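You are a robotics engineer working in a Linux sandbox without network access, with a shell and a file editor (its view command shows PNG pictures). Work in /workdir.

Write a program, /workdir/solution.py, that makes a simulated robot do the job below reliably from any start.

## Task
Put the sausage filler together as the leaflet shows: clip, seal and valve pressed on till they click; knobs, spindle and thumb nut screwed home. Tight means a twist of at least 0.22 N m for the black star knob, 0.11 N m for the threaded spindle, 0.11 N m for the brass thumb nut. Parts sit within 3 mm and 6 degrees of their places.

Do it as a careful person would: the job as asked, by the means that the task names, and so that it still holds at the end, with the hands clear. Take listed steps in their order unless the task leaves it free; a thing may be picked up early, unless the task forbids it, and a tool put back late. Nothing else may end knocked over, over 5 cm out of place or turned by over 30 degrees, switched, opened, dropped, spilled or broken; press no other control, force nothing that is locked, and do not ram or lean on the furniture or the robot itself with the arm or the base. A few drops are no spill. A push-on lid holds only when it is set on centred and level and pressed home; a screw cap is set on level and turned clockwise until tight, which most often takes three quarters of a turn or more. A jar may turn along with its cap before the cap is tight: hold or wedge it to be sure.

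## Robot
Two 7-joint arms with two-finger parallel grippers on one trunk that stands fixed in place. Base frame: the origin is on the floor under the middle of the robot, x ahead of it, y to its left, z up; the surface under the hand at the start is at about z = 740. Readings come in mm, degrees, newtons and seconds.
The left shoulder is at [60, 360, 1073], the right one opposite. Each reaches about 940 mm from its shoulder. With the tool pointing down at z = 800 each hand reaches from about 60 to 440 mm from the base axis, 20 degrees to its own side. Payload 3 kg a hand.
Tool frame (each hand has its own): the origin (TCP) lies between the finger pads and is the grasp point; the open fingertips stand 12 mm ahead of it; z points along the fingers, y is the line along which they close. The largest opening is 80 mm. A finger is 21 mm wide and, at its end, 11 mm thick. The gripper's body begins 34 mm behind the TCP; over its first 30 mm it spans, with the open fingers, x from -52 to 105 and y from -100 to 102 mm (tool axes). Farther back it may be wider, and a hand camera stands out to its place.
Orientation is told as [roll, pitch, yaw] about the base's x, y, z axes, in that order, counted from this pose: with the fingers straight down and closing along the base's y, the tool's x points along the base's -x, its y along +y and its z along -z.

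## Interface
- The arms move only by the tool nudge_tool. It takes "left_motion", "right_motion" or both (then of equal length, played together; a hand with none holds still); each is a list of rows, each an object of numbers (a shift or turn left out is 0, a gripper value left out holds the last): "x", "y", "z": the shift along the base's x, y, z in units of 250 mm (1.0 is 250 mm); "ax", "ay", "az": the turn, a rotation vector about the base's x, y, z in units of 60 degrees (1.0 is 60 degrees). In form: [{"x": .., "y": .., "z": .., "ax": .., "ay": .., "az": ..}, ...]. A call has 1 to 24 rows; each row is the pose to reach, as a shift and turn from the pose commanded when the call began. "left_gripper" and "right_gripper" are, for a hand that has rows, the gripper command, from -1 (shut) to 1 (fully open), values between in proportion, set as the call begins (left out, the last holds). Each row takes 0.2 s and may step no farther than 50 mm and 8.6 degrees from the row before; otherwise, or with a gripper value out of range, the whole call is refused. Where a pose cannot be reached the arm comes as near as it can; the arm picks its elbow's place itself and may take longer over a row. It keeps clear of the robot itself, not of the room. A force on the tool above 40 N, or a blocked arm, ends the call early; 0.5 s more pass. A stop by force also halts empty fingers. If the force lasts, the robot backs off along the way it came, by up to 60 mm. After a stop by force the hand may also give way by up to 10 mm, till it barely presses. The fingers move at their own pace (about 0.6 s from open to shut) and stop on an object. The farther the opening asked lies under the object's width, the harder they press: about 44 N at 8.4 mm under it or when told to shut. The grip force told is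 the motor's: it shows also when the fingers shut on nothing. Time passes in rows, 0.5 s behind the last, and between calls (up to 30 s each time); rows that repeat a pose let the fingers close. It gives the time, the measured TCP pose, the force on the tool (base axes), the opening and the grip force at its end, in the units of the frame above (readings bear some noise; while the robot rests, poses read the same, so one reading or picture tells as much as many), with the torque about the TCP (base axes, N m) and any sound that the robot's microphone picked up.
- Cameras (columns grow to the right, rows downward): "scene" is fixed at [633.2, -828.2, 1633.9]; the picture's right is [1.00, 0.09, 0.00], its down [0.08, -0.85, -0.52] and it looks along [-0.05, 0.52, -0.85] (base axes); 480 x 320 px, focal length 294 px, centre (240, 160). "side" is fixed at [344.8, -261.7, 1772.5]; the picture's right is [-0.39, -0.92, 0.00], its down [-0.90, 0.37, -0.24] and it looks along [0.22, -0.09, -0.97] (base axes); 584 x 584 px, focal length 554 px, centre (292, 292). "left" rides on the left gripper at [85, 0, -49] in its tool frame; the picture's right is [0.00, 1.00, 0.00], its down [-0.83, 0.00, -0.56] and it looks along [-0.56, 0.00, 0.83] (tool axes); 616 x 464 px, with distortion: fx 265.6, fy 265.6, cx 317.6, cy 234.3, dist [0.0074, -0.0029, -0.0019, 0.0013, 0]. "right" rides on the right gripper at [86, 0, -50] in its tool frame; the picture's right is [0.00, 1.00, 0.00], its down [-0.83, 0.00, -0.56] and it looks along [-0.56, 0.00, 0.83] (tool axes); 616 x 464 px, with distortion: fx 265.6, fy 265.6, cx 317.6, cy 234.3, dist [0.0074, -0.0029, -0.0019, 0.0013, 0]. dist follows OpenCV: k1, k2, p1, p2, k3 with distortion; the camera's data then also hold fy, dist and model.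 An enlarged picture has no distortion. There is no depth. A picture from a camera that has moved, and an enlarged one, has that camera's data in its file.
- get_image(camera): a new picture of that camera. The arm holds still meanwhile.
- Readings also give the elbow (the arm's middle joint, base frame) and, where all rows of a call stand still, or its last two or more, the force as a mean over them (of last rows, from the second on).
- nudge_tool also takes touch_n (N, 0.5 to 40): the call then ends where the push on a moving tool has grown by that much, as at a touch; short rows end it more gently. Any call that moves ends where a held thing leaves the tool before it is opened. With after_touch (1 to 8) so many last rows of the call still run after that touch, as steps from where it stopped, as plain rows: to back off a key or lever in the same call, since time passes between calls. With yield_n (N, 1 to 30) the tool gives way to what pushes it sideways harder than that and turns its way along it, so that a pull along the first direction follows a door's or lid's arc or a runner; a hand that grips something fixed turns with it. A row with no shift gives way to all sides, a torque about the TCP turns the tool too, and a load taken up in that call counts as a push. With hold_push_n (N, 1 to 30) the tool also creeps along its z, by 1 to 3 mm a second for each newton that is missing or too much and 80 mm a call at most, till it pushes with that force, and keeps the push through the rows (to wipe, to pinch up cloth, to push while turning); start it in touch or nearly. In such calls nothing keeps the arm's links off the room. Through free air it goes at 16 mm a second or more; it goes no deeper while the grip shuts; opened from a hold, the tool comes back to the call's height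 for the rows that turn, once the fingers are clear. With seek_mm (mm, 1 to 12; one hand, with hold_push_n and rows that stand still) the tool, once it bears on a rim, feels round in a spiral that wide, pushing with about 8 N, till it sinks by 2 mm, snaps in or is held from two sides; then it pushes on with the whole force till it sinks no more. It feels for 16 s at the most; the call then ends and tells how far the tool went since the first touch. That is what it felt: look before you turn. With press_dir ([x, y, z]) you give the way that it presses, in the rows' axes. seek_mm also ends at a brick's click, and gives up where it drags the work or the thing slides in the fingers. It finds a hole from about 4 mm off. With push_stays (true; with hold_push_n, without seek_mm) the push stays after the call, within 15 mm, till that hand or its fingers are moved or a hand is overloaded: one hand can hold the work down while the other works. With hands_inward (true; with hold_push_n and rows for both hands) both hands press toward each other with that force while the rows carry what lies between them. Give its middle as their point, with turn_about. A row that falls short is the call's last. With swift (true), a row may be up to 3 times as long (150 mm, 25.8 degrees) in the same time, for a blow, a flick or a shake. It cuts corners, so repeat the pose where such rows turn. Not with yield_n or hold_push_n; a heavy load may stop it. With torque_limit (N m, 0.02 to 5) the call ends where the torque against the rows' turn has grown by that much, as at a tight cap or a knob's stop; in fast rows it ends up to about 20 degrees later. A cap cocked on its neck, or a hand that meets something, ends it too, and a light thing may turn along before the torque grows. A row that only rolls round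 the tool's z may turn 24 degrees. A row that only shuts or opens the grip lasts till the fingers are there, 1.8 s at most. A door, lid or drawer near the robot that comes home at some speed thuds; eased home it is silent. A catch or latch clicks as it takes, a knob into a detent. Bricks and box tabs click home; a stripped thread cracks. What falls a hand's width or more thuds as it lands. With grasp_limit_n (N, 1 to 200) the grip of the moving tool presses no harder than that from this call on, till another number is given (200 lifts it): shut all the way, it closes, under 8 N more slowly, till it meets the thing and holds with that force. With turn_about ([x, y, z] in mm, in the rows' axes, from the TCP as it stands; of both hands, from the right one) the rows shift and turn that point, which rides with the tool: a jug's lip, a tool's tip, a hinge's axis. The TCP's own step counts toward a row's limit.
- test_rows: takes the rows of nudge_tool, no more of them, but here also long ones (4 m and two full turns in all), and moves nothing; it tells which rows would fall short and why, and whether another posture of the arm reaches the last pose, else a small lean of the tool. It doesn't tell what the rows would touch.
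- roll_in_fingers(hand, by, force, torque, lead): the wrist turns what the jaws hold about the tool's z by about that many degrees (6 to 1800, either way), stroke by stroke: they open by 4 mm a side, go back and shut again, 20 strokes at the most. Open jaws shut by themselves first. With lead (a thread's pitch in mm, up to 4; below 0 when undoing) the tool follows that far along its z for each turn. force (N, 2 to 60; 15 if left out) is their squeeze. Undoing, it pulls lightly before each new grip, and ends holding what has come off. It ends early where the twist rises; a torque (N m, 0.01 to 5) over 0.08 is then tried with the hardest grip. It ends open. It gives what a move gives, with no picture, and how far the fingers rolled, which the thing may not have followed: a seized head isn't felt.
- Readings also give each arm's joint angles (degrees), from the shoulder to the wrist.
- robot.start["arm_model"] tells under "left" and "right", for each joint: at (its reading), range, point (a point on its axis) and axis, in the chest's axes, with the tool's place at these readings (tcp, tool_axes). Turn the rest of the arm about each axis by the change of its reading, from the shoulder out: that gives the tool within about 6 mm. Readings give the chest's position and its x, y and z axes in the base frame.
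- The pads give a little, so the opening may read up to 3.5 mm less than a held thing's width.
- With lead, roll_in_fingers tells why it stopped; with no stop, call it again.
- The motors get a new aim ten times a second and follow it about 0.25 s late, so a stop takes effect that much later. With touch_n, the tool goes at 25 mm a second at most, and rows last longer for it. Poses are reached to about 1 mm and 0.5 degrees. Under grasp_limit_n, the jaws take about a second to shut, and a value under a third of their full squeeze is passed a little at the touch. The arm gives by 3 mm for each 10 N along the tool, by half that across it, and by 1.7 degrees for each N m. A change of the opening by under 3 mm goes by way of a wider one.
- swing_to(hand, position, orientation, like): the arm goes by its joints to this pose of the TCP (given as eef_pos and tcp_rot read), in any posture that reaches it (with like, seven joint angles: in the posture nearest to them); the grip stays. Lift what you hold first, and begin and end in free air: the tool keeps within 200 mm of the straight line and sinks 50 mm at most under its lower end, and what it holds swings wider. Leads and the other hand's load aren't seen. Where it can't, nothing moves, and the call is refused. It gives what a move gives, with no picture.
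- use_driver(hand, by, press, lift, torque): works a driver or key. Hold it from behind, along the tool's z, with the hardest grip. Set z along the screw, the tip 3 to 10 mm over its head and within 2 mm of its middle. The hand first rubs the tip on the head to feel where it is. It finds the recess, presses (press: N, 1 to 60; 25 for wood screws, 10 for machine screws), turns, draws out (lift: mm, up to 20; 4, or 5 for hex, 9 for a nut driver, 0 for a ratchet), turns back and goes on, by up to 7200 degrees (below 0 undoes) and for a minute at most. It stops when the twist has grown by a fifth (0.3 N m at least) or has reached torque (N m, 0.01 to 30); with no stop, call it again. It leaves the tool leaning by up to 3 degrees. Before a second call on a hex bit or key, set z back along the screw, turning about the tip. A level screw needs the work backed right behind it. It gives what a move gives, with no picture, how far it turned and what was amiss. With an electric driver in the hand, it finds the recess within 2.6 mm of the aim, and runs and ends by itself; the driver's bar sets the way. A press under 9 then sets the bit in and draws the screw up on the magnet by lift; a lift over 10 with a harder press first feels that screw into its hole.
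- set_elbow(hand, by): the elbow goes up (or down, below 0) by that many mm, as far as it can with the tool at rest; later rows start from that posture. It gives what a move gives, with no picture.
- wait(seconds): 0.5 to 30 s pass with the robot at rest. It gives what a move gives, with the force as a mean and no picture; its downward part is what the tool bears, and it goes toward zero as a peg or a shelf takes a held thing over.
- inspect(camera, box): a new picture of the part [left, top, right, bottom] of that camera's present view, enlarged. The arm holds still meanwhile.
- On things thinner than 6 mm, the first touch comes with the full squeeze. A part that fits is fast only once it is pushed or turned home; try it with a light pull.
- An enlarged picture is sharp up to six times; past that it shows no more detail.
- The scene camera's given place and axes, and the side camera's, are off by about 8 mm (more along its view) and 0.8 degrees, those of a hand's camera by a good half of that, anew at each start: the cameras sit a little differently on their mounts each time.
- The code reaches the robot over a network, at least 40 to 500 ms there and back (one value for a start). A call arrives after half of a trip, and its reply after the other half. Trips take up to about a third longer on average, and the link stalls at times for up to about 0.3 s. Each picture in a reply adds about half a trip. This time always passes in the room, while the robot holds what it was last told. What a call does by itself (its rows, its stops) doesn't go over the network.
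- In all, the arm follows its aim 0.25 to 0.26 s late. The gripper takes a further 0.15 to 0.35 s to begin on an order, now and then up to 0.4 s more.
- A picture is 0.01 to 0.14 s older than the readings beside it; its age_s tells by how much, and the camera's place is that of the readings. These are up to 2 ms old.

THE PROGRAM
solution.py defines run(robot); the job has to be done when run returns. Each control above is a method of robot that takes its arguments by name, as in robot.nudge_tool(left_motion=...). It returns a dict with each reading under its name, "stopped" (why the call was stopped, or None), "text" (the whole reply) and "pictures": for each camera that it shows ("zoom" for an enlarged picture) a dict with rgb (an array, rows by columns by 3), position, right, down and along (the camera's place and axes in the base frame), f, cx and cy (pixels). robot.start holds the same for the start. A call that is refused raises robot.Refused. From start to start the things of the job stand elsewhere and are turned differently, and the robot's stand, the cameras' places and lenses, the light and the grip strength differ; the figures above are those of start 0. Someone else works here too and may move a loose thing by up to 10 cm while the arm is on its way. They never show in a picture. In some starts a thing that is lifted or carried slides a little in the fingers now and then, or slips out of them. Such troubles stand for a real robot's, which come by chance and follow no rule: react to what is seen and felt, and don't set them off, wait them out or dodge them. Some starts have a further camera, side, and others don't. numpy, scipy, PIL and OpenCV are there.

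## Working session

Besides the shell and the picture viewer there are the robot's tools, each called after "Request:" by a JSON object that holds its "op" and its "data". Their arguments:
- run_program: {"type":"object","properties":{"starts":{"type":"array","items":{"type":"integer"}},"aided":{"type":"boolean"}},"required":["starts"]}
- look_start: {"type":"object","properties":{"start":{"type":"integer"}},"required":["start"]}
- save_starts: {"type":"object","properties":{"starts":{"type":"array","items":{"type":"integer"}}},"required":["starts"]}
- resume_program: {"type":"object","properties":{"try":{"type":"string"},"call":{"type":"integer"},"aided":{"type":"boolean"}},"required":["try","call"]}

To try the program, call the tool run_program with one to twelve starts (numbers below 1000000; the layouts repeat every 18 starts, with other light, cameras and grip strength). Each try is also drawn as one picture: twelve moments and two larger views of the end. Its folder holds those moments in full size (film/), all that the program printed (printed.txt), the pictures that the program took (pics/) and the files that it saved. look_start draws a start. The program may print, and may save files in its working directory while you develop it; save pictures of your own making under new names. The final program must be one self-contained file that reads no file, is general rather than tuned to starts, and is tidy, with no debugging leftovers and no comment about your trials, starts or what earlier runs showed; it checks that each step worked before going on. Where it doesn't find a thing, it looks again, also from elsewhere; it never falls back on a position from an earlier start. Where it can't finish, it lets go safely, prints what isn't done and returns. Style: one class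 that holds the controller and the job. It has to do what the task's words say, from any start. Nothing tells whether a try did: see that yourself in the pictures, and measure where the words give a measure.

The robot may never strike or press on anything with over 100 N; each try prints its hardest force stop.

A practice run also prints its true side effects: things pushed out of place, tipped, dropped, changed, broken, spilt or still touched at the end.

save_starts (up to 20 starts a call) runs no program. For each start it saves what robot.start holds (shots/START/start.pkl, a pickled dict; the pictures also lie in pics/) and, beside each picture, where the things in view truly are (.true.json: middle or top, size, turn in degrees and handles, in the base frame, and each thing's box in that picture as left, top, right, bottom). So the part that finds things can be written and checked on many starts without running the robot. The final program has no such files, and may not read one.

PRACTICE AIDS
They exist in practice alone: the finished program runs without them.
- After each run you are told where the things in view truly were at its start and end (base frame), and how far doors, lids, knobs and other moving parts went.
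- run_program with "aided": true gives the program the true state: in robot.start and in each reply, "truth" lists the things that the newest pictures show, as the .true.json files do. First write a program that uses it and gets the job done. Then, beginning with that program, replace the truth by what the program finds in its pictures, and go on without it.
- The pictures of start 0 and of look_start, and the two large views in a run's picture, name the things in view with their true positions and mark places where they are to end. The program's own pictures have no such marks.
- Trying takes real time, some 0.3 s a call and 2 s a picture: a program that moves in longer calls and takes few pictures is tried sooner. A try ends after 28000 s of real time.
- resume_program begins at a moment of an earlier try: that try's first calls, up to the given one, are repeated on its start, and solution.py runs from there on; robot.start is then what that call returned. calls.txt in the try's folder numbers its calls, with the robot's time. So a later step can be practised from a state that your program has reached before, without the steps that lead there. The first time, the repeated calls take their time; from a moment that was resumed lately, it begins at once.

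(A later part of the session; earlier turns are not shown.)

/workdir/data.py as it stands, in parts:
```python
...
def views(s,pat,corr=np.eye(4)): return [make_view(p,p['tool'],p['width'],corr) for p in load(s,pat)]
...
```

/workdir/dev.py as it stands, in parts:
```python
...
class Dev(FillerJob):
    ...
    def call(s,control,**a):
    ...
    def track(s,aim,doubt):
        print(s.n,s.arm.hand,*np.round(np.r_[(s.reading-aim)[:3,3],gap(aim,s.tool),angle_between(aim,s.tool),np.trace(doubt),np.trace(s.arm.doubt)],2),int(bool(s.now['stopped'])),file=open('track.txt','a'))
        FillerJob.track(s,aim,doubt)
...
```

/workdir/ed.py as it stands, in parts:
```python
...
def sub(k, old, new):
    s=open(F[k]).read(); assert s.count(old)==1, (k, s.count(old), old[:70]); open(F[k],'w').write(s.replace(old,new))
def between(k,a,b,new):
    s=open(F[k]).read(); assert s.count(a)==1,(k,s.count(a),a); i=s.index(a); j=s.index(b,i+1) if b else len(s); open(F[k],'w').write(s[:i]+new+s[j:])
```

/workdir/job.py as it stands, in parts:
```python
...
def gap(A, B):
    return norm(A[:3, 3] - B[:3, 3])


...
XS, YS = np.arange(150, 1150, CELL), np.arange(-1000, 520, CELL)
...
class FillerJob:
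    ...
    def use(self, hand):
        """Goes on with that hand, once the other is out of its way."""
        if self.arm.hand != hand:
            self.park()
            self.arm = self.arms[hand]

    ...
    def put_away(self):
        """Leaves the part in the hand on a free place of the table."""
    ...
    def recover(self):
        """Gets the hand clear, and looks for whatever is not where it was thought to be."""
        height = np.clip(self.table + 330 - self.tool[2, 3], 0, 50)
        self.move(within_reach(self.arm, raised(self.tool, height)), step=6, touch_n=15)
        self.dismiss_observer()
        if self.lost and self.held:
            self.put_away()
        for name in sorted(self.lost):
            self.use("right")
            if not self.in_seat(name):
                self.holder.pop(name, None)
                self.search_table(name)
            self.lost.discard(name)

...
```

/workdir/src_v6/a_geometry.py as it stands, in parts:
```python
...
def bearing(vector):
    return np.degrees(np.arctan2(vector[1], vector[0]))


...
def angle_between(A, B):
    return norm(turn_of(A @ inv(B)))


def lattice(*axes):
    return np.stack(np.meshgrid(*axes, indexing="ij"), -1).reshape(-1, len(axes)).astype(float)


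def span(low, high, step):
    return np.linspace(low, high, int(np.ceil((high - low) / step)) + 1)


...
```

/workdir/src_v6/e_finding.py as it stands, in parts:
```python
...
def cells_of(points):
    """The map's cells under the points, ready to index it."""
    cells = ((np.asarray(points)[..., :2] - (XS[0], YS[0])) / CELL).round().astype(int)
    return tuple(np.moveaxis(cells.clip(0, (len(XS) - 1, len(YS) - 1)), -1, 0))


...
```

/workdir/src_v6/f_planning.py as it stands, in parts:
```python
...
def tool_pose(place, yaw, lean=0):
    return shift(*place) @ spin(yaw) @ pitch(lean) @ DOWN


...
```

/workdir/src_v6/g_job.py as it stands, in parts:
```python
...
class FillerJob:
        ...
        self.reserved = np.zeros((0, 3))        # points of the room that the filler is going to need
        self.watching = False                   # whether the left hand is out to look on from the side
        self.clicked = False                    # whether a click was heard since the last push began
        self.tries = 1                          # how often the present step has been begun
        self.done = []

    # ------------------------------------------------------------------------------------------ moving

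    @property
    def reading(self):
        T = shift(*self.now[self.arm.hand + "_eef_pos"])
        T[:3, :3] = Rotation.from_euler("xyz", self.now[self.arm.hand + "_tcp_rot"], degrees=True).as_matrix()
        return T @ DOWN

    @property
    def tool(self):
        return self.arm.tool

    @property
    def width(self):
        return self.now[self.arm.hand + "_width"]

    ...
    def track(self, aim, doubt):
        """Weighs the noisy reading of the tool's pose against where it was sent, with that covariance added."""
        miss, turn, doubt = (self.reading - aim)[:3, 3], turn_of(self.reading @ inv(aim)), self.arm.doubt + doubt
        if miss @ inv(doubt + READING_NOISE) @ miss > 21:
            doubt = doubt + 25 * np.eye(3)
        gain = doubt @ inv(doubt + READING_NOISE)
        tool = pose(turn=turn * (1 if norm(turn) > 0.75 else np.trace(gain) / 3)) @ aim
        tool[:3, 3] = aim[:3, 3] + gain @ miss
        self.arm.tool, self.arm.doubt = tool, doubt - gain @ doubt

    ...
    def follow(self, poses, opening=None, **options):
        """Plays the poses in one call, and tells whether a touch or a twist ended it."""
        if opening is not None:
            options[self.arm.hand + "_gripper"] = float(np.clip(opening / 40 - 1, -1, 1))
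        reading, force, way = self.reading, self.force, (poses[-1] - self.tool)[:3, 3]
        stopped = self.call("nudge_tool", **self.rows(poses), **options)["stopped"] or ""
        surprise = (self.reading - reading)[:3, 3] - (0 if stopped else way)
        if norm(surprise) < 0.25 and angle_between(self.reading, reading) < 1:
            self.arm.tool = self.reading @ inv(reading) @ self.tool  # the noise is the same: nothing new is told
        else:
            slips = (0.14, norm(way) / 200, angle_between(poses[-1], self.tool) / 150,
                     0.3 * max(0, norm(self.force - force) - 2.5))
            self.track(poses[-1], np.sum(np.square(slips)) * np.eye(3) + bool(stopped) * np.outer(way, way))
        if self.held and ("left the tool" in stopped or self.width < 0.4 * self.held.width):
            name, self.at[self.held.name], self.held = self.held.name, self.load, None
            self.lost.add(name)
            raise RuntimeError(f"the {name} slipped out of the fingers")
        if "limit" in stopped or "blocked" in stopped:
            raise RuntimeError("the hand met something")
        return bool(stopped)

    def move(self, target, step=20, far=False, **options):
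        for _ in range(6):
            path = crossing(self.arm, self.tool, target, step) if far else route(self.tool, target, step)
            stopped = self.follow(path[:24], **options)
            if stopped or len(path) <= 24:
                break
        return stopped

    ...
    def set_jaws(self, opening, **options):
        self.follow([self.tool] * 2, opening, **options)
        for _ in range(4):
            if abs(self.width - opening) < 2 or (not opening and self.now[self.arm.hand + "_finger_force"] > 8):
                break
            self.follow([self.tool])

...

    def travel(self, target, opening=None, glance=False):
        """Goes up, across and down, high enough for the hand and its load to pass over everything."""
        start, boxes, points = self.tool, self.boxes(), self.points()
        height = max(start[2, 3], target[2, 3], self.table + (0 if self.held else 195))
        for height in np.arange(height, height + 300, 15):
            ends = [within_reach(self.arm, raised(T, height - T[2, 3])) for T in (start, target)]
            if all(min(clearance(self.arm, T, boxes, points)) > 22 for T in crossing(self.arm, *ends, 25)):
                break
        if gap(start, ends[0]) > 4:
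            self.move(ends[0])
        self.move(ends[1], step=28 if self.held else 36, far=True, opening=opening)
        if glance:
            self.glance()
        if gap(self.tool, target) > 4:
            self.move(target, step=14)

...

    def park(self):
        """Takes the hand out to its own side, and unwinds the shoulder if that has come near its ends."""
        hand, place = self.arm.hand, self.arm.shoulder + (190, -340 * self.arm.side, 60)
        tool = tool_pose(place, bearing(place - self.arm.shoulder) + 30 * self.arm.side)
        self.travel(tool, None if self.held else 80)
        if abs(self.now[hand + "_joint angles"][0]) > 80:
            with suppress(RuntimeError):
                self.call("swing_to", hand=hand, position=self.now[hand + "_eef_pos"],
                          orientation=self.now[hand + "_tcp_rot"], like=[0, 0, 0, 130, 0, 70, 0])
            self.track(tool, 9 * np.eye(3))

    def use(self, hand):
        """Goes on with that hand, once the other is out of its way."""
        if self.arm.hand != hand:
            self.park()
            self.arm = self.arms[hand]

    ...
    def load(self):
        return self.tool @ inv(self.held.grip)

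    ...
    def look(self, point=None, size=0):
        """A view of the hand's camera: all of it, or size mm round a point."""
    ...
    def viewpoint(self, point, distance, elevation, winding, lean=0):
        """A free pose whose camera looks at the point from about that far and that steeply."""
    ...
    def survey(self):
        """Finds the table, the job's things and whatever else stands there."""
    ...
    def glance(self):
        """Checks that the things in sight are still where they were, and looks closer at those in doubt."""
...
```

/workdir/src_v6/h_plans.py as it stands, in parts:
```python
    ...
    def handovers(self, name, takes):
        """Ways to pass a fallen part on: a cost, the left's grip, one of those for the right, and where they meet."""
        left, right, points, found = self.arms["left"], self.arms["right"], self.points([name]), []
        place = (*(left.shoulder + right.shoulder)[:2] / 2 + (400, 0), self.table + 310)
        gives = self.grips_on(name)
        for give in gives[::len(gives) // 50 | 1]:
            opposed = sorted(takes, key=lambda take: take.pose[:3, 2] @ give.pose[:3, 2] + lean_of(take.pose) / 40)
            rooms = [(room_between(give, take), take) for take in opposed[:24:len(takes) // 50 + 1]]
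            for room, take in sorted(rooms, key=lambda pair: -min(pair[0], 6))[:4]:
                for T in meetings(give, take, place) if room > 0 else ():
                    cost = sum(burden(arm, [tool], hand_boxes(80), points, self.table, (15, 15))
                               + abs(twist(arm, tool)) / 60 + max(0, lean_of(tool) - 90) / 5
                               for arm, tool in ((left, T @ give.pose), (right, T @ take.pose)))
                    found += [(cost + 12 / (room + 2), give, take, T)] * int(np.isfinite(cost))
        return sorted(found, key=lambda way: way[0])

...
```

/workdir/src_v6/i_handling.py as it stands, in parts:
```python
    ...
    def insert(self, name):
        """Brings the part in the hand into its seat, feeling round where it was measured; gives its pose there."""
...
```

```bash
cd /workdir && grep -h "out of reach" runs/045_start102[256]/log.txt | sed -E 's/\[ +/[/g; s/ +/ /g; s/hand out of reach, approached as far as the arm can//' | cut -c1-230; python - <<'E'
import sys; sys.path.insert(0,'/workdir')
from dev import *
import glob
d=pickle.load(open('/workdir/runs/045_start1025/state_90_trouble.pkl','rb')); n=d['now']
print({k:v for k,v in n.items() if k.startswith('right')}); print(n['text'])
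for f in glob.glob('/workdir/runs/04*/state_*.pkl'):
    d=pickle.load(open(f,'rb'))
    if d['held']: h=d['arm'].hand; print(f[14:],d['held'].name,d['now'][h+'_width'],d['now'][h+'_finger_force'])
E
```

```text
[140 286s] [703.9 72.5 1133.8] w 80.2 F [0.2 -0.1 0.7] {'left_gripper': 1.0} left : row 1 (row 1: joint 1 at its end (1 is at the shoulder); short by 5.0 mm and 1.0 degrees)
[141 289s] [736.6 63.2 971.2] w 80.2 F [-0.2 -0.8 0.4] {} left : row 13 (row 13: joint 1 at its end (1 is at the shoulder); short by 11.0 mm and 0.0 degrees)
[158 318s] [716.4 69.5 1092.3] w 80.2 F [0.6 -0.3 -0.4] {} left : row 7 (row 7: joint 1 at its end (1 is at the shoulder); short by 6.0 mm and 0.0 degrees)
[185 369s] [780.6 85.8 972.3] w 80.2 F [-0.2 0.5 0.1] {} left : row 13 (row 13: joint 1 at its end (1 is at the shoulder); short by 8.0 mm and 0.0 degrees)
[410 946s] [684.6 36.3 1132.1] w 79.9 F [0.3 -0.1 -0.8] {'left_gripper': 1.0} left : row 1 (row 1: joint 1 at its end (1 is at the shoulder); short by 11.0 mm and 2.0 degrees)
[411 947s] [688. 36.2 1123.7] w 79.9 F [-0.3 -1.2 -0.2] {} left : row 1 (row 1: joint 1 at its end (1 is at the shoulder); short by 3.0 mm and 0.0 degrees)
[424 971s] [688.3 36.4 1123.6] w 79.9 F [0.7 0.1 -0.3] {} left : row 1 (row 1: joint 1 at its end (1 is at the shoulder); short by 12.0 mm and 0.0 degrees)
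[152 357s] [678.7 34.4 1131. ] w 80.1 F [-0.2 -0.9 -0.9] {'left_gripper': 1.0} left : row 2 (row 2: joint 1 at its end (1 is at the shoulder); short by 13.0 mm and 3.0 degrees)
[153 359s] [694.6 25.6 1047.9] w 80.1 F [0.1 0.5 0. ] {} left : row 7 (row 7: joint 1 at its end (1 is at the shoulder); short by 12.0 mm and 0.0 degrees)
[167 387s] [696.1 25.8 1052.6] w 80.1 F [0.3 0. 0.4] {} left : row 1 (row 1: joint 1 at its end (1 is at the shoulder); short by 14.0 mm and 0.0 degrees)
{'right_eef_pos': [694.0, 55.0, 856.7], 'right_tcp_rot': [-0.1, 0.1, 114.7], 'right_contact_force': [-0.8, 0.3, -0.8], 'right_torque': [-0.03, -0.01, 0.0], 'right_width': 6.1, 'right_finger_force': 0.1, 'right_joint angles': [13.1, 57.2, 31.0, 69.1, -29.8, 61.2, -68.3], 'right_elbow': [344.3, -247.4, 1181.3], "right joints allow a turn about the tool's z of": [210.0, -150.0], 'right_mean force': [-0.43, -0.15, 0.23]}
time: 241.7
left_eef_pos: [250.0, 699.6, 1132.9]
left_tcp_rot: [0.0, -0.1, 30.8]
left_contact_force: [-0.2, -0.8, 0.0]
left_torque: [0.0, 0.0, 0.0]
left_width: 79.9
left_finger_force: 0.0
left_joint angles: [-2.3, -47.0, -45.7, 137.4, -32.1, 81.0, -0.8]
left_elbow: [-135.4, 410.6, 1329.5]
right_eef_pos: [694.0, 55.0, 856.7]
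right_tcp_rot: [-0.1, 0.1, 114.7]
right_contact_force: [-0.8, 0.3, -0.8]
right_torque: [-0.03, -0.01, 0.0]
right_width: 6.1
right_finger_force: 0.1
right_joint angles: [13.1, 57.2, 31.0, 69.1, -29.8, 61.2, -68.3]
right_elbow: [344.3, -247.4, 1181.3]
right joints allow a turn about the tool's z of: [210.0, -150.0]
chest position: [-0.5, -0.4, 1073.4]
chest axes: [[1.0, 0.0, 0.0], [0.0, 1.0, 0.0], [0.0, 0.0, 1.0]]
stops so far: 1, the hardest at 40 N
stopped in row 5 (right hand): the force on the tool passed its limit at 40 N (the readings are from after the stop); the commanded pose is now the measured one
045_start1027/state_190_trouble.pkl clip 37.4 31.3
045_start1027/state_191_clip.pkl clip 37.4 31.1
045_start1025/state_91_barrel.pkl barrel 5.1 0.1
045_start1025/state_90_trouble.pkl barrel 6.1 0.1
```

```bash
cd /workdir && grep -c "out of reach" runs/03[4-9]_*/log.txt runs/04[0-2]_*/log.txt 2>/dev/null | grep -v ":0" | tr '\n' ' '; echo; python - <<'E'
import sys; sys.path.insert(0,'/workdir')
from dev import *
import glob
for f in sorted(glob.glob('/workdir/runs/045*/state_*survey.pkl')):
    d=pickle.load(open(f,'rb')); top=d['top']
    out=[]
    for y in (-750,-700,-560,-400,-200,0,200):
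        pts=np.array([(x,y,740) for x in range(200,1000,5)],float)
        on=top[cells_of(pts)]
        out.append((y,int(pts[on,0].min()),int(pts[on,0].max())) if on.any() else (y,))
    print(f[18:27],out)
print(XS[[0,-1]],YS[[0,-1]])
E
cat ed.py; sed -n 250,300p src/g_job.py
```

```text
runs/034_start33/log.txt:1 runs/034_start36/log.txt:3 runs/034_start37/log.txt:2 runs/034_start41/log.txt:159 runs/036_start20/log.txt:9 runs/036_start22/log.txt:79 runs/036_start36/log.txt:4 runs/036_start39/log.txt:190 runs/037_start22/log.txt:14 runs/037_start39/log.txt:21 runs/042_start1013/log.txt:1 runs/042_start1016/log.txt:11 runs/042_start1018/log.txt:2 
start1022 [(-750, 400, 995), (-700, 400, 995), (-560, 400, 995), (-400, 400, 995), (-200, 400, 995), (0, 400, 995), (200, 400, 995)]
start1023 [(-750, 400, 995), (-700, 400, 995), (-560, 400, 995), (-400, 400, 995), (-200, 400, 995), (0, 400, 995), (200, 400, 995)]
start1024 [(-750, 505, 995), (-700, 505, 995), (-560, 505, 995), (-400, 505, 995), (-200, 505, 995), (0, 505, 995), (200, 505, 995)]
start1025 [(-750, 405, 995), (-700, 405, 995), (-560, 405, 995), (-400, 405, 995), (-200, 405, 995), (0, 405, 995), (200, 405, 995)]
start1026 [(-750, 400, 995), (-700, 400, 995), (-560, 400, 995), (-400, 400, 995), (-200, 400, 995), (0, 400, 995), (200, 400, 995)]
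start1027 [(-750, 350, 995), (-700, 350, 995), (-560, 350, 995), (-400, 350, 995), (-200, 350, 995), (0, 350, 995), (200, 350, 995)]
start1028 [(-750, 450, 995), (-700, 450, 995), (-560, 450, 995), (-400, 450, 995), (-200, 450, 995), (0, 450, 995), (200, 450, 995)]
start1029 [(-750, 355, 995), (-700, 355, 995), (-560, 355, 995), (-400, 355, 995), (-200, 355, 995), (0, 355, 995), (200, 355, 995)]
start1030 [(-750, 305, 990), (-700, 305, 990), (-560, 305, 990), (-400, 305, 990), (-200, 305, 985), (0, 305, 985), (200, 305, 985)]
start1031 [(-750, 405, 995), (-700, 405, 995), (-560, 405, 995), (-400, 405, 995), (-200, 405, 995), (0, 405, 995), (200, 405, 995)]
start1032 [(-750, 305, 990), (-700, 305, 990), (-560, 305, 990), (-400, 305, 985), (-200, 305, 985), (0, 305, 980), (200, 305, 980)]
start1033 [(-750, 350, 995), (-700, 350, 995), (-560, 350, 995), (-400, 350, 995), (-200, 350, 995), (0, 350, 995), (200, 350, 995)]
[ 150.  1147.5] [-1000.    517.5]
"""small edit helpers"""
F={k[0].upper():'/workdir/src/'+k for k in __import__('os').listdir('/workdir/src')}
F['dev']='/workdir/dev.py'
def sub(k, old, new):
    s=open(F[k]).read(); assert s.count(old)==1, (k, s.count(old), old[:70]); open(F[k],'w').write(s.replace(old,new))
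def between(k,a,b,new):
    s=open(F[k]).read(); assert s.count(a)==1,(k,s.count(a),a); i=s.index(a); j=s.index(b,i+1) if b else len(s); open(F[k],'w').write(s[:i]+new+s[j:])
    def look_at(self, name, T):
        points = apply(T, PARTS[name].shape.cloud)
        return self.look((points.min(0) + points.max(0)) / 2, 1.05 * norm(np.ptp(points, axis=0)) + 25)

    def viewpoint(self, point, distance, elevation, winding, lean=0):
        """A free pose whose camera looks at the point from about that far and that steeply."""
        yaw = bearing(point - self.arm.shoulder) + 45 * self.arm.side + winding
        tool = tool_pose((0, 0, 0), yaw, lean)
        camera = point + apply(spin(yaw) @ pitch(elevation), (-distance, 0, 0))
        tool = shift(*camera - (tool @ self.arm.mount)[:3, 3]) @ tool
        boxes, points = self.boxes(), self.points()
        for _ in range(30):
            tool = within_reach(self.arm, tool)
            if min(*clearance(self.arm, tool, boxes, points), *headroom(tool, self.table)) > 28:
                break
            tool = raised(tool, 12)
        return tool

    def overview(self, places, height=450, winding=-120):
        """Wide views from above the given places."""
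        views = []
        for x, y in places:
            self.travel(self.viewpoint(np.array([x, y, self.table]), height, 90, winding, 24), 80)
            views.append(self.look())
        return views

    def identify(self, name, views, allowed):
        """The places where the views may show a thing that is on the table, likeliest first."""
        spec = PARTS[name]
        patches = [(colour, shape, spec.rest) for colour, shape in spec.colours]
        if self.holder.get("valve") == name == "block":
            patches.append(("blue", SHAPES["valve"], IN_BLOCK["valve"]))
        shape, found = self.whole(self.family(name)), []
        swing = 180 if tilt_of(spec.rest) > 10 else spec.repeat / 2
        seen = sightings(views, patches, self.table, allowed, 5 if "knob" in name else 3)
        for score, T in seen:
            if score > max(0.7, seen[0][0] - 0.22):
                near = [n for n in self.at if n not in self.family(name) and gap(self.at[n], T) < 250]
                located = locate(views, shape, T @ spec.rest, 16, swing, self.bodies(near))
                if located.quality > 0.4:
                    found.append((score + located.quality, located.pose))
        return [T for _, T in sorted(found, key=lambda pair: -pair[0])]

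    def find(self, name, views):
        """Looks for a thing in wide views, on ground that no other known thing takes."""
        taken = ground_of(self.bodies(n for n in self.at if n not in self.family(name)))
        found = self.identify(name, views, self.top & (cv2.dilate(taken, disc(4)) == 0))
        if "knob" in name:
            found = sorted(found, key=lambda T: gap(T, self.at.get(name, self.at["block"])))
            found = (T for T in map(self.true_knob, found) if T is not None)
        for T in found:
```

```bash
cd /workdir && grep -h "out of reach" runs/042_start101[368]/log.txt runs/037_start22/log.txt | sed -E 's/\[ +/[/g; s/ +/ /g; s/hand out of reach, approached as far as the arm can//; s/F \[[^]]*\]//' | cut -c1-170; python - <<'E'
import sys; sys.path.insert(0,'/workdir')
from ed import *
sub('G','''or self.width < 0.4 * self.held.width):
''','''or self.width < 0.4 * self.held.width or self.squeeze < 3):
''')
sub('G','''    @property
    def force(self):''','''    @property
    def squeeze(self):
        return self.now[self.arm.hand + "_finger_force"]

    @property
    def force(self):''')
sub('G','''(not opening and self.now[self.arm.hand + "_finger_force"] > 8)''','''(not opening and self.squeeze > 8)''')
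sub('G','''        if glance:
            self.glance()
''','''        if gap(self.tool, ends[1]) > 90 or angle_between(self.tool, ends[1]) > 30:
            raise RuntimeError("the arm falls short")
        if glance:
            self.glance()
''')
between('G','    def park(self):','    def use(self, hand):','''    def over_table(self, place):
        """The place, moved ahead as far as it takes to be well over the table."""
        row = place + lattice(span(0, 400, 10), [0], [0])
        return row[np.argmax(self.top[cells_of(row - (90, 0, 0))])]

    def park(self):
        """Takes the hand out to its own side, and unwinds the shoulder if the elbow has strayed."""
        hand, place = self.arm.hand, self.arm.shoulder + (190, -340 * self.arm.side, 60)
        place = self.over_table(place) if self.held else place
        tool = tool_pose(place, bearing(place - self.arm.shoulder) + 30 * self.arm.side)
        self.travel(tool, None if self.held else 80)
        if np.abs(self.now[hand + "_joint angles"][:3]).max() > 55:
            with suppress(RuntimeError):
                self.call("swing_to", hand=hand, position=self.now[hand + "_eef_pos"],
                          orientation=self.now[hand + "_tcp_rot"], like=[0, 0, 0, 130, 0, 70, 0])
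            self.track(tool, 9 * np.eye(3))

''')
sub('H','''        place = (*(left.shoulder + right.shoulder)[:2] / 2 + (400, 0), self.table + 310)
''','''        place = self.over_table((*(left.shoulder + right.shoulder)[:2] / 2 + (400, 0), self.table + 310))
''')
E
grep -n "def lattice" -A6 src/*.py; grep -n "def cells_of" -A6 src/*.py; grep -n "def span" -A5 src/*.py; sed -n 80,200p dev.py; cat sol_flip.py sol_topple.py
```

```text
[137 304s] [752.5 86.4 974.9] w 80.3  {} left : row 12 (row 12: joint 1 at its end (1 is at the shoulder); short by 4.0 mm and 0.0 degrees)
[108 266s] [643.5 -73.6 1131. ] w 79.9  {'left_gripper': 1.0} left : row 1 (row 1: joint 1 at its end (1 is at the shoulder); short by 17.0 mm and 3.0 degrees)
[122 301s] [652.7 -84.5 1009. ] w 79.9  {} left : row 4 (row 4: joint 1 at its end (1 is at the shoulder); short by 9.0 mm and 0.0 degrees)
[176 398s] [667.4 -10.9 1135. ] w 79.9  {'left_gripper': 1.0} left : row 1 (row 1: joint 1 at its end (1 is at the shoulder); short by 22.0 mm and 4.0 degrees)
[177 403s] [686.1 -25. 911.8] w 79.9  {} left : row 17 (row 17: joint 1 at its end (1 is at the shoulder); short by 11.0 mm and 0.0 degrees)
[192 433s] [681.9 -24.9 987.7] w 79.9  {} left : row 5 (row 5: joint 1 at its end (1 is at the shoulder); short by 15.0 mm and 0.0 degrees)
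[239 524s] [654.2 -28.8 1132.7] w 79.9  {'left_gripper': 1.0} left : row 1 (row 1: joint 1 at its end (1 is at the shoulder); short by 25.0 mm and 5.0 degrees)
[240 525s] [657.4 -28.4 1126.9] w 79.9  {} left : row 1 (row 1: joint 1 at its end (1 is at the shoulder); short by 6.0 mm and 0.0 degrees)
[249 548s] [657.4 -26.6 1132.9] w 79.9  {} left : row 1 (row 1: joint 1 at its end (1 is at the shoulder); short by 5.0 mm and 0.0 degrees)
[323 690s] [643.6 -76.4 1136. ] w 79.9  {'left_gripper': 1.0} left : row 1 (row 1: joint 1 at its end (1 is at the shoulder); short by 5.0 mm and 1.0 degrees)
[324 694s] [649.6 -88.7 988.8] w 79.9  {} left : row 12 (row 12: joint 1 at its end (1 is at the shoulder); short by 14.0 mm and 1.0 degrees)
[337 717s] [647.7 -87.7 1009.3] w 79.9  {} left : row 2 (row 2: joint 1 at its end (1 is at the shoulder); short by 15.0 mm and 0.0 degrees)
[187 379s] [463.5 109.2 932.9] w 80.0  {'right_gripper': 1.0} right : row 12 (row 12: joint 1 at its end (1 is at the shoulder); short by 4.0 mm and 1.0 degrees)
[188 380s] [463.3 109.3 932.8] w 80.0  {} right : row 1 (row 1: joint 1 at its end (1 is at the shoulder); short by 12.0 mm and 1.0 degrees)
[251 491s] [562.5 44.4 986.3] w 79.3  {'right_gripper': 1.0} right : row 4 (row 4: joint 1 at its end (1 is at the shoulder); short by 20.0 mm and 1.0 degrees)
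[252 492s] [562.4 44.5 986.4] w 79.3  {} right : row 1 (row 1: joint 1 at its end (1 is at the shoulder); short by 14.0 mm and 1.0 degrees)
[254 493s] [566.4 44.2 986.8] w 79.3  {'right_gripper': 1.0} right : row 1 (row 1: joint 1 at its end (1 is at the shoulder); short by 28.0 mm and 1.0 degrees)
[255 494s] [569.4 42.5 986.8] w 79.3  {} right : row 1 (row 1: joint 1 at its end (1 is at the shoulder); short by 10.0 mm and 0.0 degrees)
[744 1415s] [369.8 99.2 990.3] w 79.4  {'right_gripper': 1.0} right : row 4 (row 4: joint 1 at its end (1 is at the shoulder); short by 21.0 mm and 1.0 degrees)
[745 1416s] [370.8 99.4 989.4] w 79.4  {} right : row 1 (row 1: joint 1 at its end (1 is at the shoulder); short by 13.0 mm and 1.0 degrees)
[4463 8403s] [559. 47.7 988.7] w 79.9  {'right_gripper': 1.0} right : row 4 (row 4: joint 1 at its end (1 is at the shoulder); short by 12.0 mm and 1.0 degrees)
[4464 8404s] [558. 47. 991.3] w 79.9  {} right : row 1 (row 1: joint 1 at its end (1 is at the shoulder); short by 13.0 mm and 1.0 degrees)
[4466 8406s] [564.8 43.3 989.6] w 79.9  {'right_gripper': 1.0} right : row 1 (row 1: joint 1 at its end (1 is at the shoulder); short by 25.0 mm and 1.0 degrees)
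[4467 8407s] [565.8 43.9 987.7] w 79.9  {} right : row 1 (row 1: joint 1 at its end (1 is at the shoulder); short by 10.0 mm and 1.0 degrees)
[5690 10690s] [560.5 45.7 987.4] w 79.5  {'right_gripper': 1.0} right : row 4 (row 4: joint 1 at its end (1 is at the shoulder); short by 17.0 mm and 1.0 degrees)
[5691 10691s] [560.9 46.9 987.2] w 79.5  {} right : row 1 (row 1: joint 1 at its end (1 is at the shoulder); short by 14.0 mm and 1.0 degrees)
[5693 10692s] [569.4 42.9 988.1] w 79.5  {'right_gripper': 1.0} right : row 1 (row 1: joint 1 at its end (1 is at the shoulder); short by 22.0 mm and 1.0 degrees)
[5694 10693s] [575.1 40.6 987. ] w 79.5  {} right : row 1 (row 1: joint 1 at its end (1 is at the shoulder); short by 7.0 mm and 0.0 degrees)
src/a_geometry.py:76:def lattice(*axes):
src/a_geometry.py-77-    return np.stack(np.meshgrid(*axes, indexing="ij"), -1).reshape(-1, len(axes)).astype(float)
src/a_geometry.py-78-
src/a_geometry.py-79-
src/a_geometry.py-80-def span(low, high, step):
src/a_geometry.py-81-    return np.linspace(low, high, int(np.ceil((high - low) / step)) + 1)
src/a_geometry.py-82-
src/e_finding.py:121:def cells_of(points):
src/e_finding.py-122-    """The map's cells under the points, ready to index it."""
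src/e_finding.py-123-    cells = ((np.asarray(points)[..., :2] - (XS[0], YS[0])) / CELL).round().astype(int)
src/e_finding.py-124-    return tuple(np.moveaxis(cells.clip(0, (len(XS) - 1, len(YS) - 1)), -1, 0))
src/e_finding.py-125-
src/e_finding.py-126-
src/e_finding.py-127-def about(point, angle):
src/a_geometry.py:80:def span(low, high, step):
src/a_geometry.py-81-    return np.linspace(low, high, int(np.ceil((high - low) / step)) + 1)
src/a_geometry.py-82-
src/a_geometry.py-83-
src/a_geometry.py-84-UP = np.array([0.0, 0.0, 1.0])
src/a_geometry.py-85-DOWN = pitch(180)  # the tool with its fingers straight down
        for n in s.at: s.say('   ',n,s.at[n][:3,3],s.error(n,s.at[n],list(s.alltruth.values())))
        s.dump('survey')
    def mount(s,name,*a):
        s.dump(name); s.say('=====',name,f'real {time.time()-s.t0:.0f}s'); return FillerJob.mount(s,name,*a)
    def pick(s,name,grip):
        T=s.at[name]@grip.pose; s.say('pick',name,s.arm.hand,f'w{grip.width} twist {twist(s.arm,T):.0f} lean {lean_of(T):.0f}'); return FillerJob.pick(s,name,grip)
    def take_over(s,take):
        s.say('take over',s.held.name,s.tool[:3,3],f'lean {lean_of(s.tool):.0f}',s.now['left_joint angles']); FillerJob.take_over(s,take); s.say('taken',s.tool[:3,3],s.width)
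    def set_down(s,T): s.say('set down',T[:3,3]); return FillerJob.set_down(s,T)
    def shove(s,name,hand):
        s.say('SHOVE',name,hand,s.at[name][:3,3]); r=FillerJob.shove(s,name,hand); s.say('shoved',r,s.at[name][:3,3],tilt_of(s.at[name])); return r
    def pivot_base(s,side,path): s.say('pivot',side,path[-1][:2,3],round(yaw_of(path[-1]))); return FillerJob.pivot_base(s,side,path)
    def examine(s,name,place):
        r=FillerJob.examine(s,name,place); s.note('examine',name,s.at[name],[s.view],more=f'{place} {r}'); return r
    def search_table(s,name,*a): s.say('SEARCH',name); return FillerJob.search_table(s,name,*a)
    def attempt(s,step,*a):
        def logged(*a):
            try: return step(*a)
            except Exception as e:
                s.say('!!!!! TROUBLE',e); s.dump('trouble')
                if not isinstance(e,RuntimeError): s.say(traceback.format_exc())
                raise
        return FillerJob.attempt(s,logged,*a)
    def recover(s):
        try: FillerJob.recover(s)
        except RuntimeError as e: s.say('!!!!! IN RECOVERY',e); raise
LAST=[0,0]; REFIT=[None]
_fit,_refit=job.fit,job.refit
def fit(*a,**k):
    r=_fit(*a,**k); LAST[:]=[round(float(r.quality),2),LAST[0]]; return r
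def refit(views,*a):
    REFIT[0]=views; r=_refit(views,*a); LAST[0]=r.quality; return r
job.fit,job.refit=fit,refit
import os
os.environ['OMP_NUM_THREADS']=os.environ['OPENBLAS_NUM_THREADS']='1'
import sys; sys.path.insert(0,'/workdir')
from dev import *
class Lay(Dev):
    """practice: puts parts down in a wrong posture on purpose, to rehearse turning them back"""
    def lay(s,name,tilt):
        spec=PARTS[name]
        rest=min(postures(spec.shape, spec.repeat <= 90 or name == "piston"),key=lambda T:abs(tilt_of(T)-tilt))
        s.say('===== lay',name,round(tilt_of(rest)))
        radius=norm(np.ptp(spec.shape.cloud,axis=0))/2
        pts=s.points([name])
        if tilt<100:
            spot=s.free_spots(radius+15,np.array([520,-400,740.]),[name])[0]
            opts=[(c+abs(tilt_of(T)-tilt)/3,g,T) for c,g in s.picks(name,pts) for lean in range(-42,43,6)
                  for T in [rested(spec.shape,tool_pose((0,0,0),0,lean)@inv(g.pose))] if tilt_of(T)>45]
            for c,g,T in sorted(opts,key=lambda o:o[0]):
                for yaw in range(0,360,30):
                    U=raised(shift(*spot)@spin(yaw)@T,3)
                    if np.isfinite(burden(s.arm,[U@g.pose],hand_boxes(g.opening),pts,740,(3,4))) and twist(s.arm,U@g.pose)**2<100**2:
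                        s.pick(name,g); s.travel(raised(U@s.held.grip,20)); s.move(U@s.held.grip,step=4,touch_n=6); s.let_go(); s.rise(60); return
            s.say('cannot lay'); return
        takes=[g for g in turning_grips(name,shift(z=740)@rest,740.) if lean_of(rest@g.pose)<13]
        real=job.turning_grips
        for again in (0,1):
            job.turning_grips=lambda *a:[g for g in spec.grips if g.seats or name=='bridge']
            try: ok=s.hand_over(name,takes)
            finally: job.turning_grips=real
            if ok: s.held.rest=rest; s.put_away(); return
            if again: break
            g=s.picks(name,pts)[0][1]
            for spot in s.free_spots(radius,np.array([480,-50,740.]),[name],'left')[:20]:
                Ts=[shift(*spot)@spin(a)@s.at[name]@shift(0,0,0) for a in (0,45,-45,90)]
                Ts=[shift(*spot)@spin(yaw_of(T)) for T in Ts]
                Ts=[T for T in Ts if np.isfinite(s.pick_cost(name,T,g,pts))]
                if Ts and norm((spot-s.arms['left'].shoulder)[:2])<690: s.pick(name,g); s.set_down(Ts[0]); break
        s.say('cannot lay')
    def mount(s,name):
        if not hasattr(s,'todo'):
            k=int(abs(s.at['base'][0,3]+s.at['base'][1,3])+abs(s.at['nut'][0,3]))%2
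            s.todo=dict([('nut',180),('spindle',86),('crank',156 if k else 90),('clip',180)])
        if name in s.todo:
            s.lost.add(name) if 0 else None
            try: s.lay(name,s.todo.pop(name))
            except RuntimeError as e: s.say('!!!!! TROUBLE laying',e)
            s.lost.add(name); s.recover()
        return Dev.mount(s,name)
def run(robot):
    j=Lay(robot)
    try: j.run()
    except Exception: traceback.print_exc(file=sys.stdout); j.dump('fail')
    j.say('real',time.time()-j.t0,'cpu',time.process_time())
import os
os.environ['OMP_NUM_THREADS']=os.environ['OPENBLAS_NUM_THREADS']='1'
import sys; sys.path.insert(0,'/workdir')
from dev import *
class Lay(Dev):
    """practice: lays parts on their side on purpose, to rehearse standing them up"""
    laying=None
    def fallen(s,name): return name==s.laying or Dev.fallen(s,name)
    def ways_up(s,name,picks):
        if name!=s.laying: return Dev.ways_up(s,name,picks)
        T=s.at[name]
        picks=[p for p in picks if (T@p[1].pose)[2,0]<-0.3]
        return sorted([(c+abs(tilt_of(e)-t)/3,g,e) for c,g in picks[:80] for e,t in tipping(PARTS[name].shape,g.pose,yaw_of(T@g.pose@DOWN)) if 50<t<100],key=lambda w:w[0])
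    def survey(s):
        Dev.survey(s)
        k=int(abs(s.at['base'][0,3]+s.at['base'][1,3])+abs(s.at['nut'][0,3]))%3
        for name in (['barrel','knob 1'],['barrel','nut'],['barrel','clip'])[k]:
            s.laying=name; s.say('===== lay',name)
            try: s.set_aside(name)
            except RuntimeError as e:
                s.say('!!!!! TROUBLE laying',e); s.laying=None
                if s.held: s.put_away()
            s.laying=None; s.use('right'); s.lost.add(name); s.recover()
def run(robot):
    j=Lay(robot)
    try: j.run()
    except Exception: traceback.print_exc(file=sys.stdout); j.dump('fail')
    j.say('real',time.time()-j.t0,'cpu',time.process_time())
```

```bash
cd /workdir && grep -n "self.travel(" src/*.py | cut -c1-175; sed -n 300,335p src/g_job.py
```

```text
src/g_job.py:185:        self.travel(tool, None if self.held else 80)
src/g_job.py:284:            self.travel(self.viewpoint(np.array([x, y, self.table]), height, 90, winding, 24), 80)
src/g_job.py:321:        self.travel(self.viewpoint(guess[:3, 3], 190, 65, -45), 80)
src/g_job.py:331:            self.travel(self.viewpoint(place, 170 + size / 2, 55, winding + 25 * max(0, self.tries - 2) % 75), 80)
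src/g_job.py:372:            self.travel(self.viewpoint(middle, 270, elevation, winding * self.arm.side, lean), 80)
src/g_job.py:388:        self.travel(raised(tool, 60), 40)
src/g_job.py:452:        self.travel(min(views, key=lambda T: norm(((T @ self.arm.mount)[:3, 3] - mark) * (1, 1, 0.5))
src/g_job.py:481:                    self.travel(tool, 80)
src/i_handling.py:30:        self.travel(hover(before, grip, 55), grip.opening, glance=True)
src/i_handling.py:48:                self.travel(hover(T, headlong, 150), take.opening)
src/i_handling.py:83:                self.travel(T @ self.held.grip)
src/i_handling.py:96:        self.travel(raised(T @ self.held.grip, 25))
src/i_handling.py:140:                self.travel(raised(start, 60), 0)
src/i_handling.py:157:        self.travel(raised(path[0] @ grip.pose, 60), grip.opening, glance=True)
src/i_handling.py:229:                self.travel(raised(target, 25))
src/i_handling.py:278:            self.travel(raised(tool, 55))
src/i_handling.py:346:        self.travel(raised(self.at[name] @ grip.pose, 50), grip.opening)
src/i_handling.py:408:        self.travel(self.viewpoint(self.cloud(name).mean(0), 220, 62, -45), 80)
                located = locate(views, shape, T @ spec.rest, 16, swing, self.bodies(near))
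                if located.quality > 0.4:
                    found.append((score + located.quality, located.pose))
        return [T for _, T in sorted(found, key=lambda pair: -pair[0])]

    def find(self, name, views):
        """Looks for a thing in wide views, on ground that no other known thing takes."""
        taken = ground_of(self.bodies(n for n in self.at if n not in self.family(name)))
        found = self.identify(name, views, self.top & (cv2.dilate(taken, disc(4)) == 0))
        if "knob" in name:
            found = sorted(found, key=lambda T: gap(T, self.at.get(name, self.at["block"])))
            found = (T for T in map(self.true_knob, found) if T is not None)
        for T in found:
            if name in self.at:
                self.displace(name, T @ inv(self.at[name]))
            self.at[name] = T
            return True
        return False

    def true_knob(self, guess):
        """The pose of a knob from close by, unless it is the smaller knob of another kit."""
        self.travel(self.viewpoint(guess[:3, 3], 190, 65, -45), 80)
        view = self.look(guess[:3, 3] + 15 * UP, 75)
        ours, theirs = (locate([view], shape, guess, 8, 30) for shape in (SHAPES["knob"], LOOK_ALIKE))
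        return ours.pose if ours.quality > max(0.45, theirs.quality) else None

    def examine(self, name, place):
        """Looks from three sides at a part that may have fallen near a place, and tells whether it is there."""
        size, others, views = norm(np.ptp(PARTS[name].shape.cloud, axis=0)), self.occluders([name]), []
        place = np.array([*place[:2], self.table + 20 * (plate_distance(self.at["base"], [(*place[:2], 0)])[0] == 0)])
        for winding in (-115, -25, 65):
            self.travel(self.viewpoint(place, 170 + size / 2, 55, winding + 25 * max(0, self.tries - 2) % 75), 80)
            views.append(self.look(place + size / 4 * UP, size + 60))
        found = locate_fallen(views, name, place, self.table, others)
        if there := found.quality > 0.4 and found.score > 0.8 * size and has_colour(views, name, found.pose, others):
            self.at[name] = found.pose
```

```bash
cd /workdir && python - <<'E'
import sys,re; sys.path.insert(0,'/workdir')
from ed import *
sub('G','doubt = doubt + 25 * np.eye(3)','doubt = doubt + (25 + miss @ miss) * np.eye(3)')
sub('G','''    def travel(self, target, opening=None, glance=False):
        """Goes up, across and down, high enough for the hand and its load to pass over everything."""
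''','''    def approach(self, target, opening=None, glance=False):
        """Goes up, across and down, high enough to pass over everything, and tells whether the arm got across."""
''')
sub('G','''> 30:
            raise RuntimeError("the arm falls short")
        if glance:
            self.glance()
        if gap(self.tool, target) > 4:
            self.move(target, step=14)
''','''> 30:
            return False
        if glance:
            self.glance()
        if gap(self.tool, target) > 4:
            self.move(target, step=14)
        return True

    def travel(self, target, opening=None, glance=False):
        if not self.approach(target, opening, glance) or gap(self.tool, target) > 40:
            raise RuntimeError("the arm falls short")
''')
between('G','        tool = tool_pose(place, bearing(place - self.arm.shoulder) + 30','    def use(self, hand):','''        yaw = bearing(place - self.arm.shoulder) + 30 * self.arm.side
        arrived = self.approach(tool_pose(place, yaw), None if self.held else 80)
        if not arrived or np.abs(self.now[hand + "_joint angles"][:3]).max() > 55:
            with suppress(RuntimeError):
                self.call("swing_to", hand=hand, position=place.tolist(), orientation=[0, 0, float(yaw)],
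                          like=[0, 0, 0, 130, 0, 70, 0])
            self.track(tool_pose(place, yaw), 9 * np.eye(3))

''')
sub('G','self.travel(self.viewpoint(np.array([x, y','self.approach(self.viewpoint(np.array([x, y')
sub('G','self.travel(self.viewpoint(guess','self.approach(self.viewpoint(guess')
sub('G','self.travel(self.viewpoint(place, 170','self.approach(self.viewpoint(place, 170')
sub('G','''        self.travel(min(views, key=lambda T: norm(((T @ self.arm.mount)[:3, 3] - mark) * (1, 1, 0.5))
                        + angle''','''        self.approach(min(views, key=lambda T: norm(((T @ self.arm.mount)[:3, 3] - mark) * (1, 1, 0.5))
                          + angle''')
sub('G','self.travel(tool, 80)','self.approach(tool, 80)')
sub('G','''            self.travel(self.viewpoint(middle, 270, elevation, winding * self.arm.side, lean), 80)
            views.append(self.look(middle, size))
        for attempt in range(4):''','''            if self.approach(self.viewpoint(middle, 270, elevation, winding * self.arm.side, lean), 80):
                views.append(self.look(middle, size))
        for attempt in range(4 if len(views) > 3 else 0):''')
sub('I','self.travel(self.viewpoint(self.cloud','self.approach(self.viewpoint(self.cloud')
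sub('I','''        if self.lost and self.held:
            self.put_away()
''','''        if self.held and (self.lost or self.tries > 3):
            self.put_away()
        if self.tries > 2 and not self.held:
            self.park()
''')
E
sh build.sh; awk 'length>120' job.py; python -m pyflakes job.py 2>/dev/null; sed -n 85,135p src/g_job.py; cat src/c_parts.py | sed -n 1,107p
```

```text
            doubt = doubt + (25 + miss @ miss) * np.eye(3)
        gain = doubt @ inv(doubt + READING_NOISE)
        tool = pose(turn=turn * (1 if norm(turn) > 0.75 else np.trace(gain) / 3)) @ aim
        tool[:3, 3] = aim[:3, 3] + gain @ miss
        self.arm.tool, self.arm.doubt = tool, doubt - gain @ doubt

    def rows(self, poses):
        back, rows, last = inv(self.tool), [], np.zeros(3)
        for T in poses:
            turn = turn_of(T @ back)
            last = turn * (1 - 360 / norm(turn)) if norm(turn - last) > 200 else turn
            numbers = np.r_[(T - self.tool)[:3, 3] / 250, last / 60]
            rows.append(dict(zip(("x", "y", "z", "ax", "ay", "az"), map(float, numbers))))
        return {self.arm.hand + "_motion": rows}

    def follow(self, poses, opening=None, **options):
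        """Plays the poses in one call, and tells whether a touch or a twist ended it."""
        if opening is not None:
            options[self.arm.hand + "_gripper"] = float(np.clip(opening / 40 - 1, -1, 1))
        reading, force, way = self.reading, self.force, (poses[-1] - self.tool)[:3, 3]
        stopped = self.call("nudge_tool", **self.rows(poses), **options)["stopped"] or ""
        surprise = (self.reading - reading)[:3, 3] - (0 if stopped else way)
        if norm(surprise) < 0.25 and angle_between(self.reading, reading) < 1:
            self.arm.tool = self.reading @ inv(reading) @ self.tool  # the noise is the same: nothing new is told
        else:
            slips = (0.14, norm(way) / 200, angle_between(poses[-1], self.tool) / 150,
                     0.3 * max(0, norm(self.force - force) - 2.5))
            self.track(poses[-1], np.sum(np.square(slips)) * np.eye(3) + bool(stopped) * np.outer(way, way))
        if self.held and ("left the tool" in stopped or self.width < 0.4 * self.held.width or self.squeeze < 3):
            name, self.at[self.held.name], self.held = self.held.name, self.load, None
            self.lost.add(name)
            raise RuntimeError(f"the {name} slipped out of the fingers")
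        if "limit" in stopped or "blocked" in stopped:
            raise RuntimeError("the hand met something")
        return bool(stopped)

    def move(self, target, step=20, far=False, **options):
        for _ in range(6):
            path = crossing(self.arm, self.tool, target, step) if far else route(self.tool, target, step)
            stopped = self.follow(path[:24], **options)
            if stopped or len(path) <= 24:
                break
        return stopped

    def settle(self, target):
        """Goes to a pose, and again until the readings agree with it."""
        for _ in range(4):
            if gap(self.tool, target) < 0.35 and angle_between(self.tool, target) < 0.25:
                break
            self.move(target, step=8)
        if gap(self.tool, target) > 4.5 or angle_between(self.tool, target) > 2:


# ---------------------------------------------------------------------------------------------- parts

def part(shape, colours, parent=None, seat=None, **more):
    """What the job knows of a part.

    colours: the shapes by whose colour it is found.  parent, seat: its place in the leaflet.
    repeat: the turn about its z that leaves it looking the same, 0 if any does.  entry, stop: how far from
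    its seat it first meets the filler and how far from it a light push leaves it; play: how much farther
    that may seem; press: the push in N that takes it home from there.  mark: the point that tells its turn.
    upright: it is seated with the tool straight down.  margin: the room that the fingers need at its seat.
    waists: where it can be squeezed however it lies.
    wiggle: the step by which other turns are tried if it does not go in.  sags: how it may tip in its seat.
    """
    colours = [(colours, SHAPES[shape])] if isinstance(colours, str) else colours
    usual = dict(repeat=360, rest=np.eye(4), stop=0, play=3.5, press=0, clicks=False, thread=None, mark=None,
                 upright=False, margin=-1, waists=(), wiggle=0, sags=(0,))
    return Record(shape=SHAPES[shape], colours=colours, parent=parent, seat=seat, **{**usual, **more})


def grips(frame, turns, width, opening, leans=(0, 12, -12, 24, -24, 35, -35), low=False, **more):
    """The tool's poses on a part, with the jaws' width on it, their opening before and their release after.

    low: the part is so flat that a leaning tool must stand higher, to keep its fingertips off the table.
    handicap: how much worse it is than the usual grip.  seats: it is firm enough to seat the part.
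    """
    usual = dict(width=width, opening=opening, release=width + 11, handicap=0, seats=True, turning=False)
    lifts = [low * (-apply(pitch(abs(lean)), (10.5, 0, -12))[2] - 12) for lean in leans]
    return [Record(pose=spin(a) @ frame @ shift(z=lift) @ spin(b) @ pitch(lean) @ DOWN, up=(spin(a) @ frame)[:3, 2],
                   **{**usual, **more})
            for lean, lift in zip(leans, lifts) for a in turns for b in (0, 180)]


def waist(frame, turns, width, most=180):
    """A place at which the fingers can take a part while leaning by up to so many degrees from the frame's z."""
    return [Record(frame=frame @ spin(a), width=width, leans=range(-most, most + 1, 6)) for a in turns]


def thread(lead, limit, tight):
    """A thread's pitch, the twist in N m that ends running it down, and the least twist that counts as tight."""
    return Record(lead=lead, limit=limit, tight=tight)


HALF_ROUND, ALL_ROUND = range(0, 180, 15), range(0, 360, 15)
MAKESHIFT = dict(handicap=3, seats=False)
KNOB = dict(repeat=60, entry=10, stop=7, play=2.2, upright=True, thread=thread(1.25, 0.15, 0.22),
            waists=waist(shift(z=19), HALF_ROUND, 33.7) + waist(shift(z=-4.5), HALF_ROUND, 16.6),
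            grips=grips(shift(z=22), (30, 90, 150), 33.7, 54, release=48)
            + grips(shift(z=22), (0, 60, 120), 33, 54, (0, 15, -15, 30, -30), **MAKESHIFT))
PARTS = {
    "base": part("base", "green", grips=grips(shift(z=129), (0, 45, 90, 135), 13.4, 34, (0, -12, -22))),
    "block": part("block", "wood"),
    "barrel": part(
        "barrel", [("meat", solid(rod(36, 70, 100)))], "base", shift(z=20), entry=22, mark=(0, -60, 30),
        waists=[place for a in ALL_ROUND for place in waist(spin(a) @ shift(0, 38.5, 93), (0,), 5, 48)],
        grips=grips(shift(0, 39.1, 91), ALL_ROUND, 3.6, 24)),
    "nozzle": part(
        "nozzle", "white", "barrel", OUTLET @ shift(z=FLANGE), repeat=0, entry=23, play=2, press=7,
        rest=shift(z=16.7) @ pitch(96.8),
        grips=grips(shift(z=35) @ pitch(-90) @ shift(z=2.8), (0,), 19.3, 42, (0, -7, 12, -20, 25, -32), True)
        + grips(shift(z=55) @ pitch(-90) @ shift(z=5), (0,), 17.5, 40, (-7, 12, -25), True, **MAKESHIFT)
        + grips(shift(z=-12) @ pitch(-90), (0,), 20, 42, (-7, 12, -25), **MAKESHIFT)),
    "clip": part(
        "clip", "red", "barrel", shift(0, -FLANGE, 8), repeat=180, entry=31, play=0.8, press=20, clicks=True,
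        waists=waist(shift(z=38), (90,), 37.4) + waist(shift(z=8), (90,), 37.4) + waist(shift(z=40), (0,), 17.5),
        grips=grips(shift(z=42), (90,), 37.4, 56, (0, 18, -18, 25, -25, 33, -33))
        + grips(shift(z=42), (0,), 17.5, 38, **MAKESHIFT)),
    "piston": part(
        "piston", "white", "barrel", shift(z=70) @ spin(-60), entry=30, mark=(HOLE, 0, 15),
        waists=waist(shift(z=3), HALF_ROUND, 72.6), grips=grips(shift(z=34), HALF_ROUND, 20.6, 40)),
    "seal": part(
        "seal", "orange", "piston", shift(z=6), repeat=0, entry=24, stop=20, play=7, clicks=True, upright=True,
        margin=-5, grips=grips(shift(z=16), HALF_ROUND, 72.6, 80, (0,), release=80)
        + grips(shift(0, 34, 14), range(0, 360, 30), 5.2, 26, (0, 15, -15, 28, -28), **MAKESHIFT)),
    "valve": part(
        "valve", "blue", "piston", shift(HOLE, 0, 7), repeat=0, entry=8, play=0.8, press=20, clicks=True,
        margin=1, waists=waist(shift(z=8), HALF_ROUND, 11),
        grips=grips(shift(2, 0, 36), ALL_ROUND, 10.5, 28, (0, 10, -10, 18, -18, 26, -26), release=17)),
    "bridge": part(
        "bridge", "green", "base", shift(z=134), repeat=180, entry=24, wiggle=1.1, sags=(0, 8, -8),
        waists=[place for x in (40, -40) for roll, width in ((0, 20), (90, 13.5))
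                for place in waist(pose((x, 0, 7), (roll, 0, 0)), (0,), width)],
        grips=grips(shift(z=14), (0,), 32.5, 54, low=True)
        + grips(shift(z=14), (18, -18), 32.5, 54, low=True, handicap=1)
        + grips(shift(32, 0, 14), (0, 180), 20, 42, low=True, handicap=2)
        + grips(shift(48, 0, 14), (0, 180), 20, 42, low=True, **MAKESHIFT)
        + [grip for a in (0, 25, -25)
           for grip in grips(shift(POST, 0, 14) @ spin(a), (0, 180), 26, 48, (0,), handicap=6, seats=False)]),
    "knob 1": part("knob", "black", "base", shift(POST, 0, 148), **KNOB),
    "knob 2": part("knob", "black", "base", shift(-POST, 0, 148), **KNOB),
    "spindle": part(
        "spindle", [], "base", shift(z=130), repeat=90, entry=18, stop=12, play=4.8, thread=thread(3, 0.08, 0.11),
        mark=(0, 0, 101), waists=waist(shift(z=52), HALF_ROUND, 11.5),
        grips=grips(shift(z=91), HALF_ROUND, 22.7, 42, release=38)),
    "crank": part(
        "crank", [("white", solid(*CRANK_ARM)), ("black", solid(CRANK_HANDLE))], "spindle", shift(z=95.3),
        entry=23, wiggle=5, sags=(7,),
        waists=waist(shift(66, 0, 32), HALF_ROUND, 18.6) + waist(shift(42, 0, 3), (0,), 15.5),
        grips=grips(shift(z=14), (0,), 23.4, 46, low=True)
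        + [grip for a in range(0, 180, 30) for grip in grips(shift(66, 0, 38) @ spin(a), (0,), 18.6, 40, **MAKESHIFT)]),
    "nut": part(
        "nut", "brass", "spindle", shift(z=108.7), repeat=0, entry=9, stop=6, play=2.2, upright=True,
        thread=thread(1, 0.08, 0.11), grips=grips(shift(z=21), HALF_ROUND, 24.1, 42, release=38),
        waists=waist(shift(z=17), HALF_ROUND, 24.1) + waist(shift(z=-5), HALF_ROUND, 16.2))}
STEPS = [name for name, spec in PARTS.items() if spec.parent]
IN_BLOCK = dict(valve=shift(0, -30, 26), spindle=shift(0, 22, 4))
```

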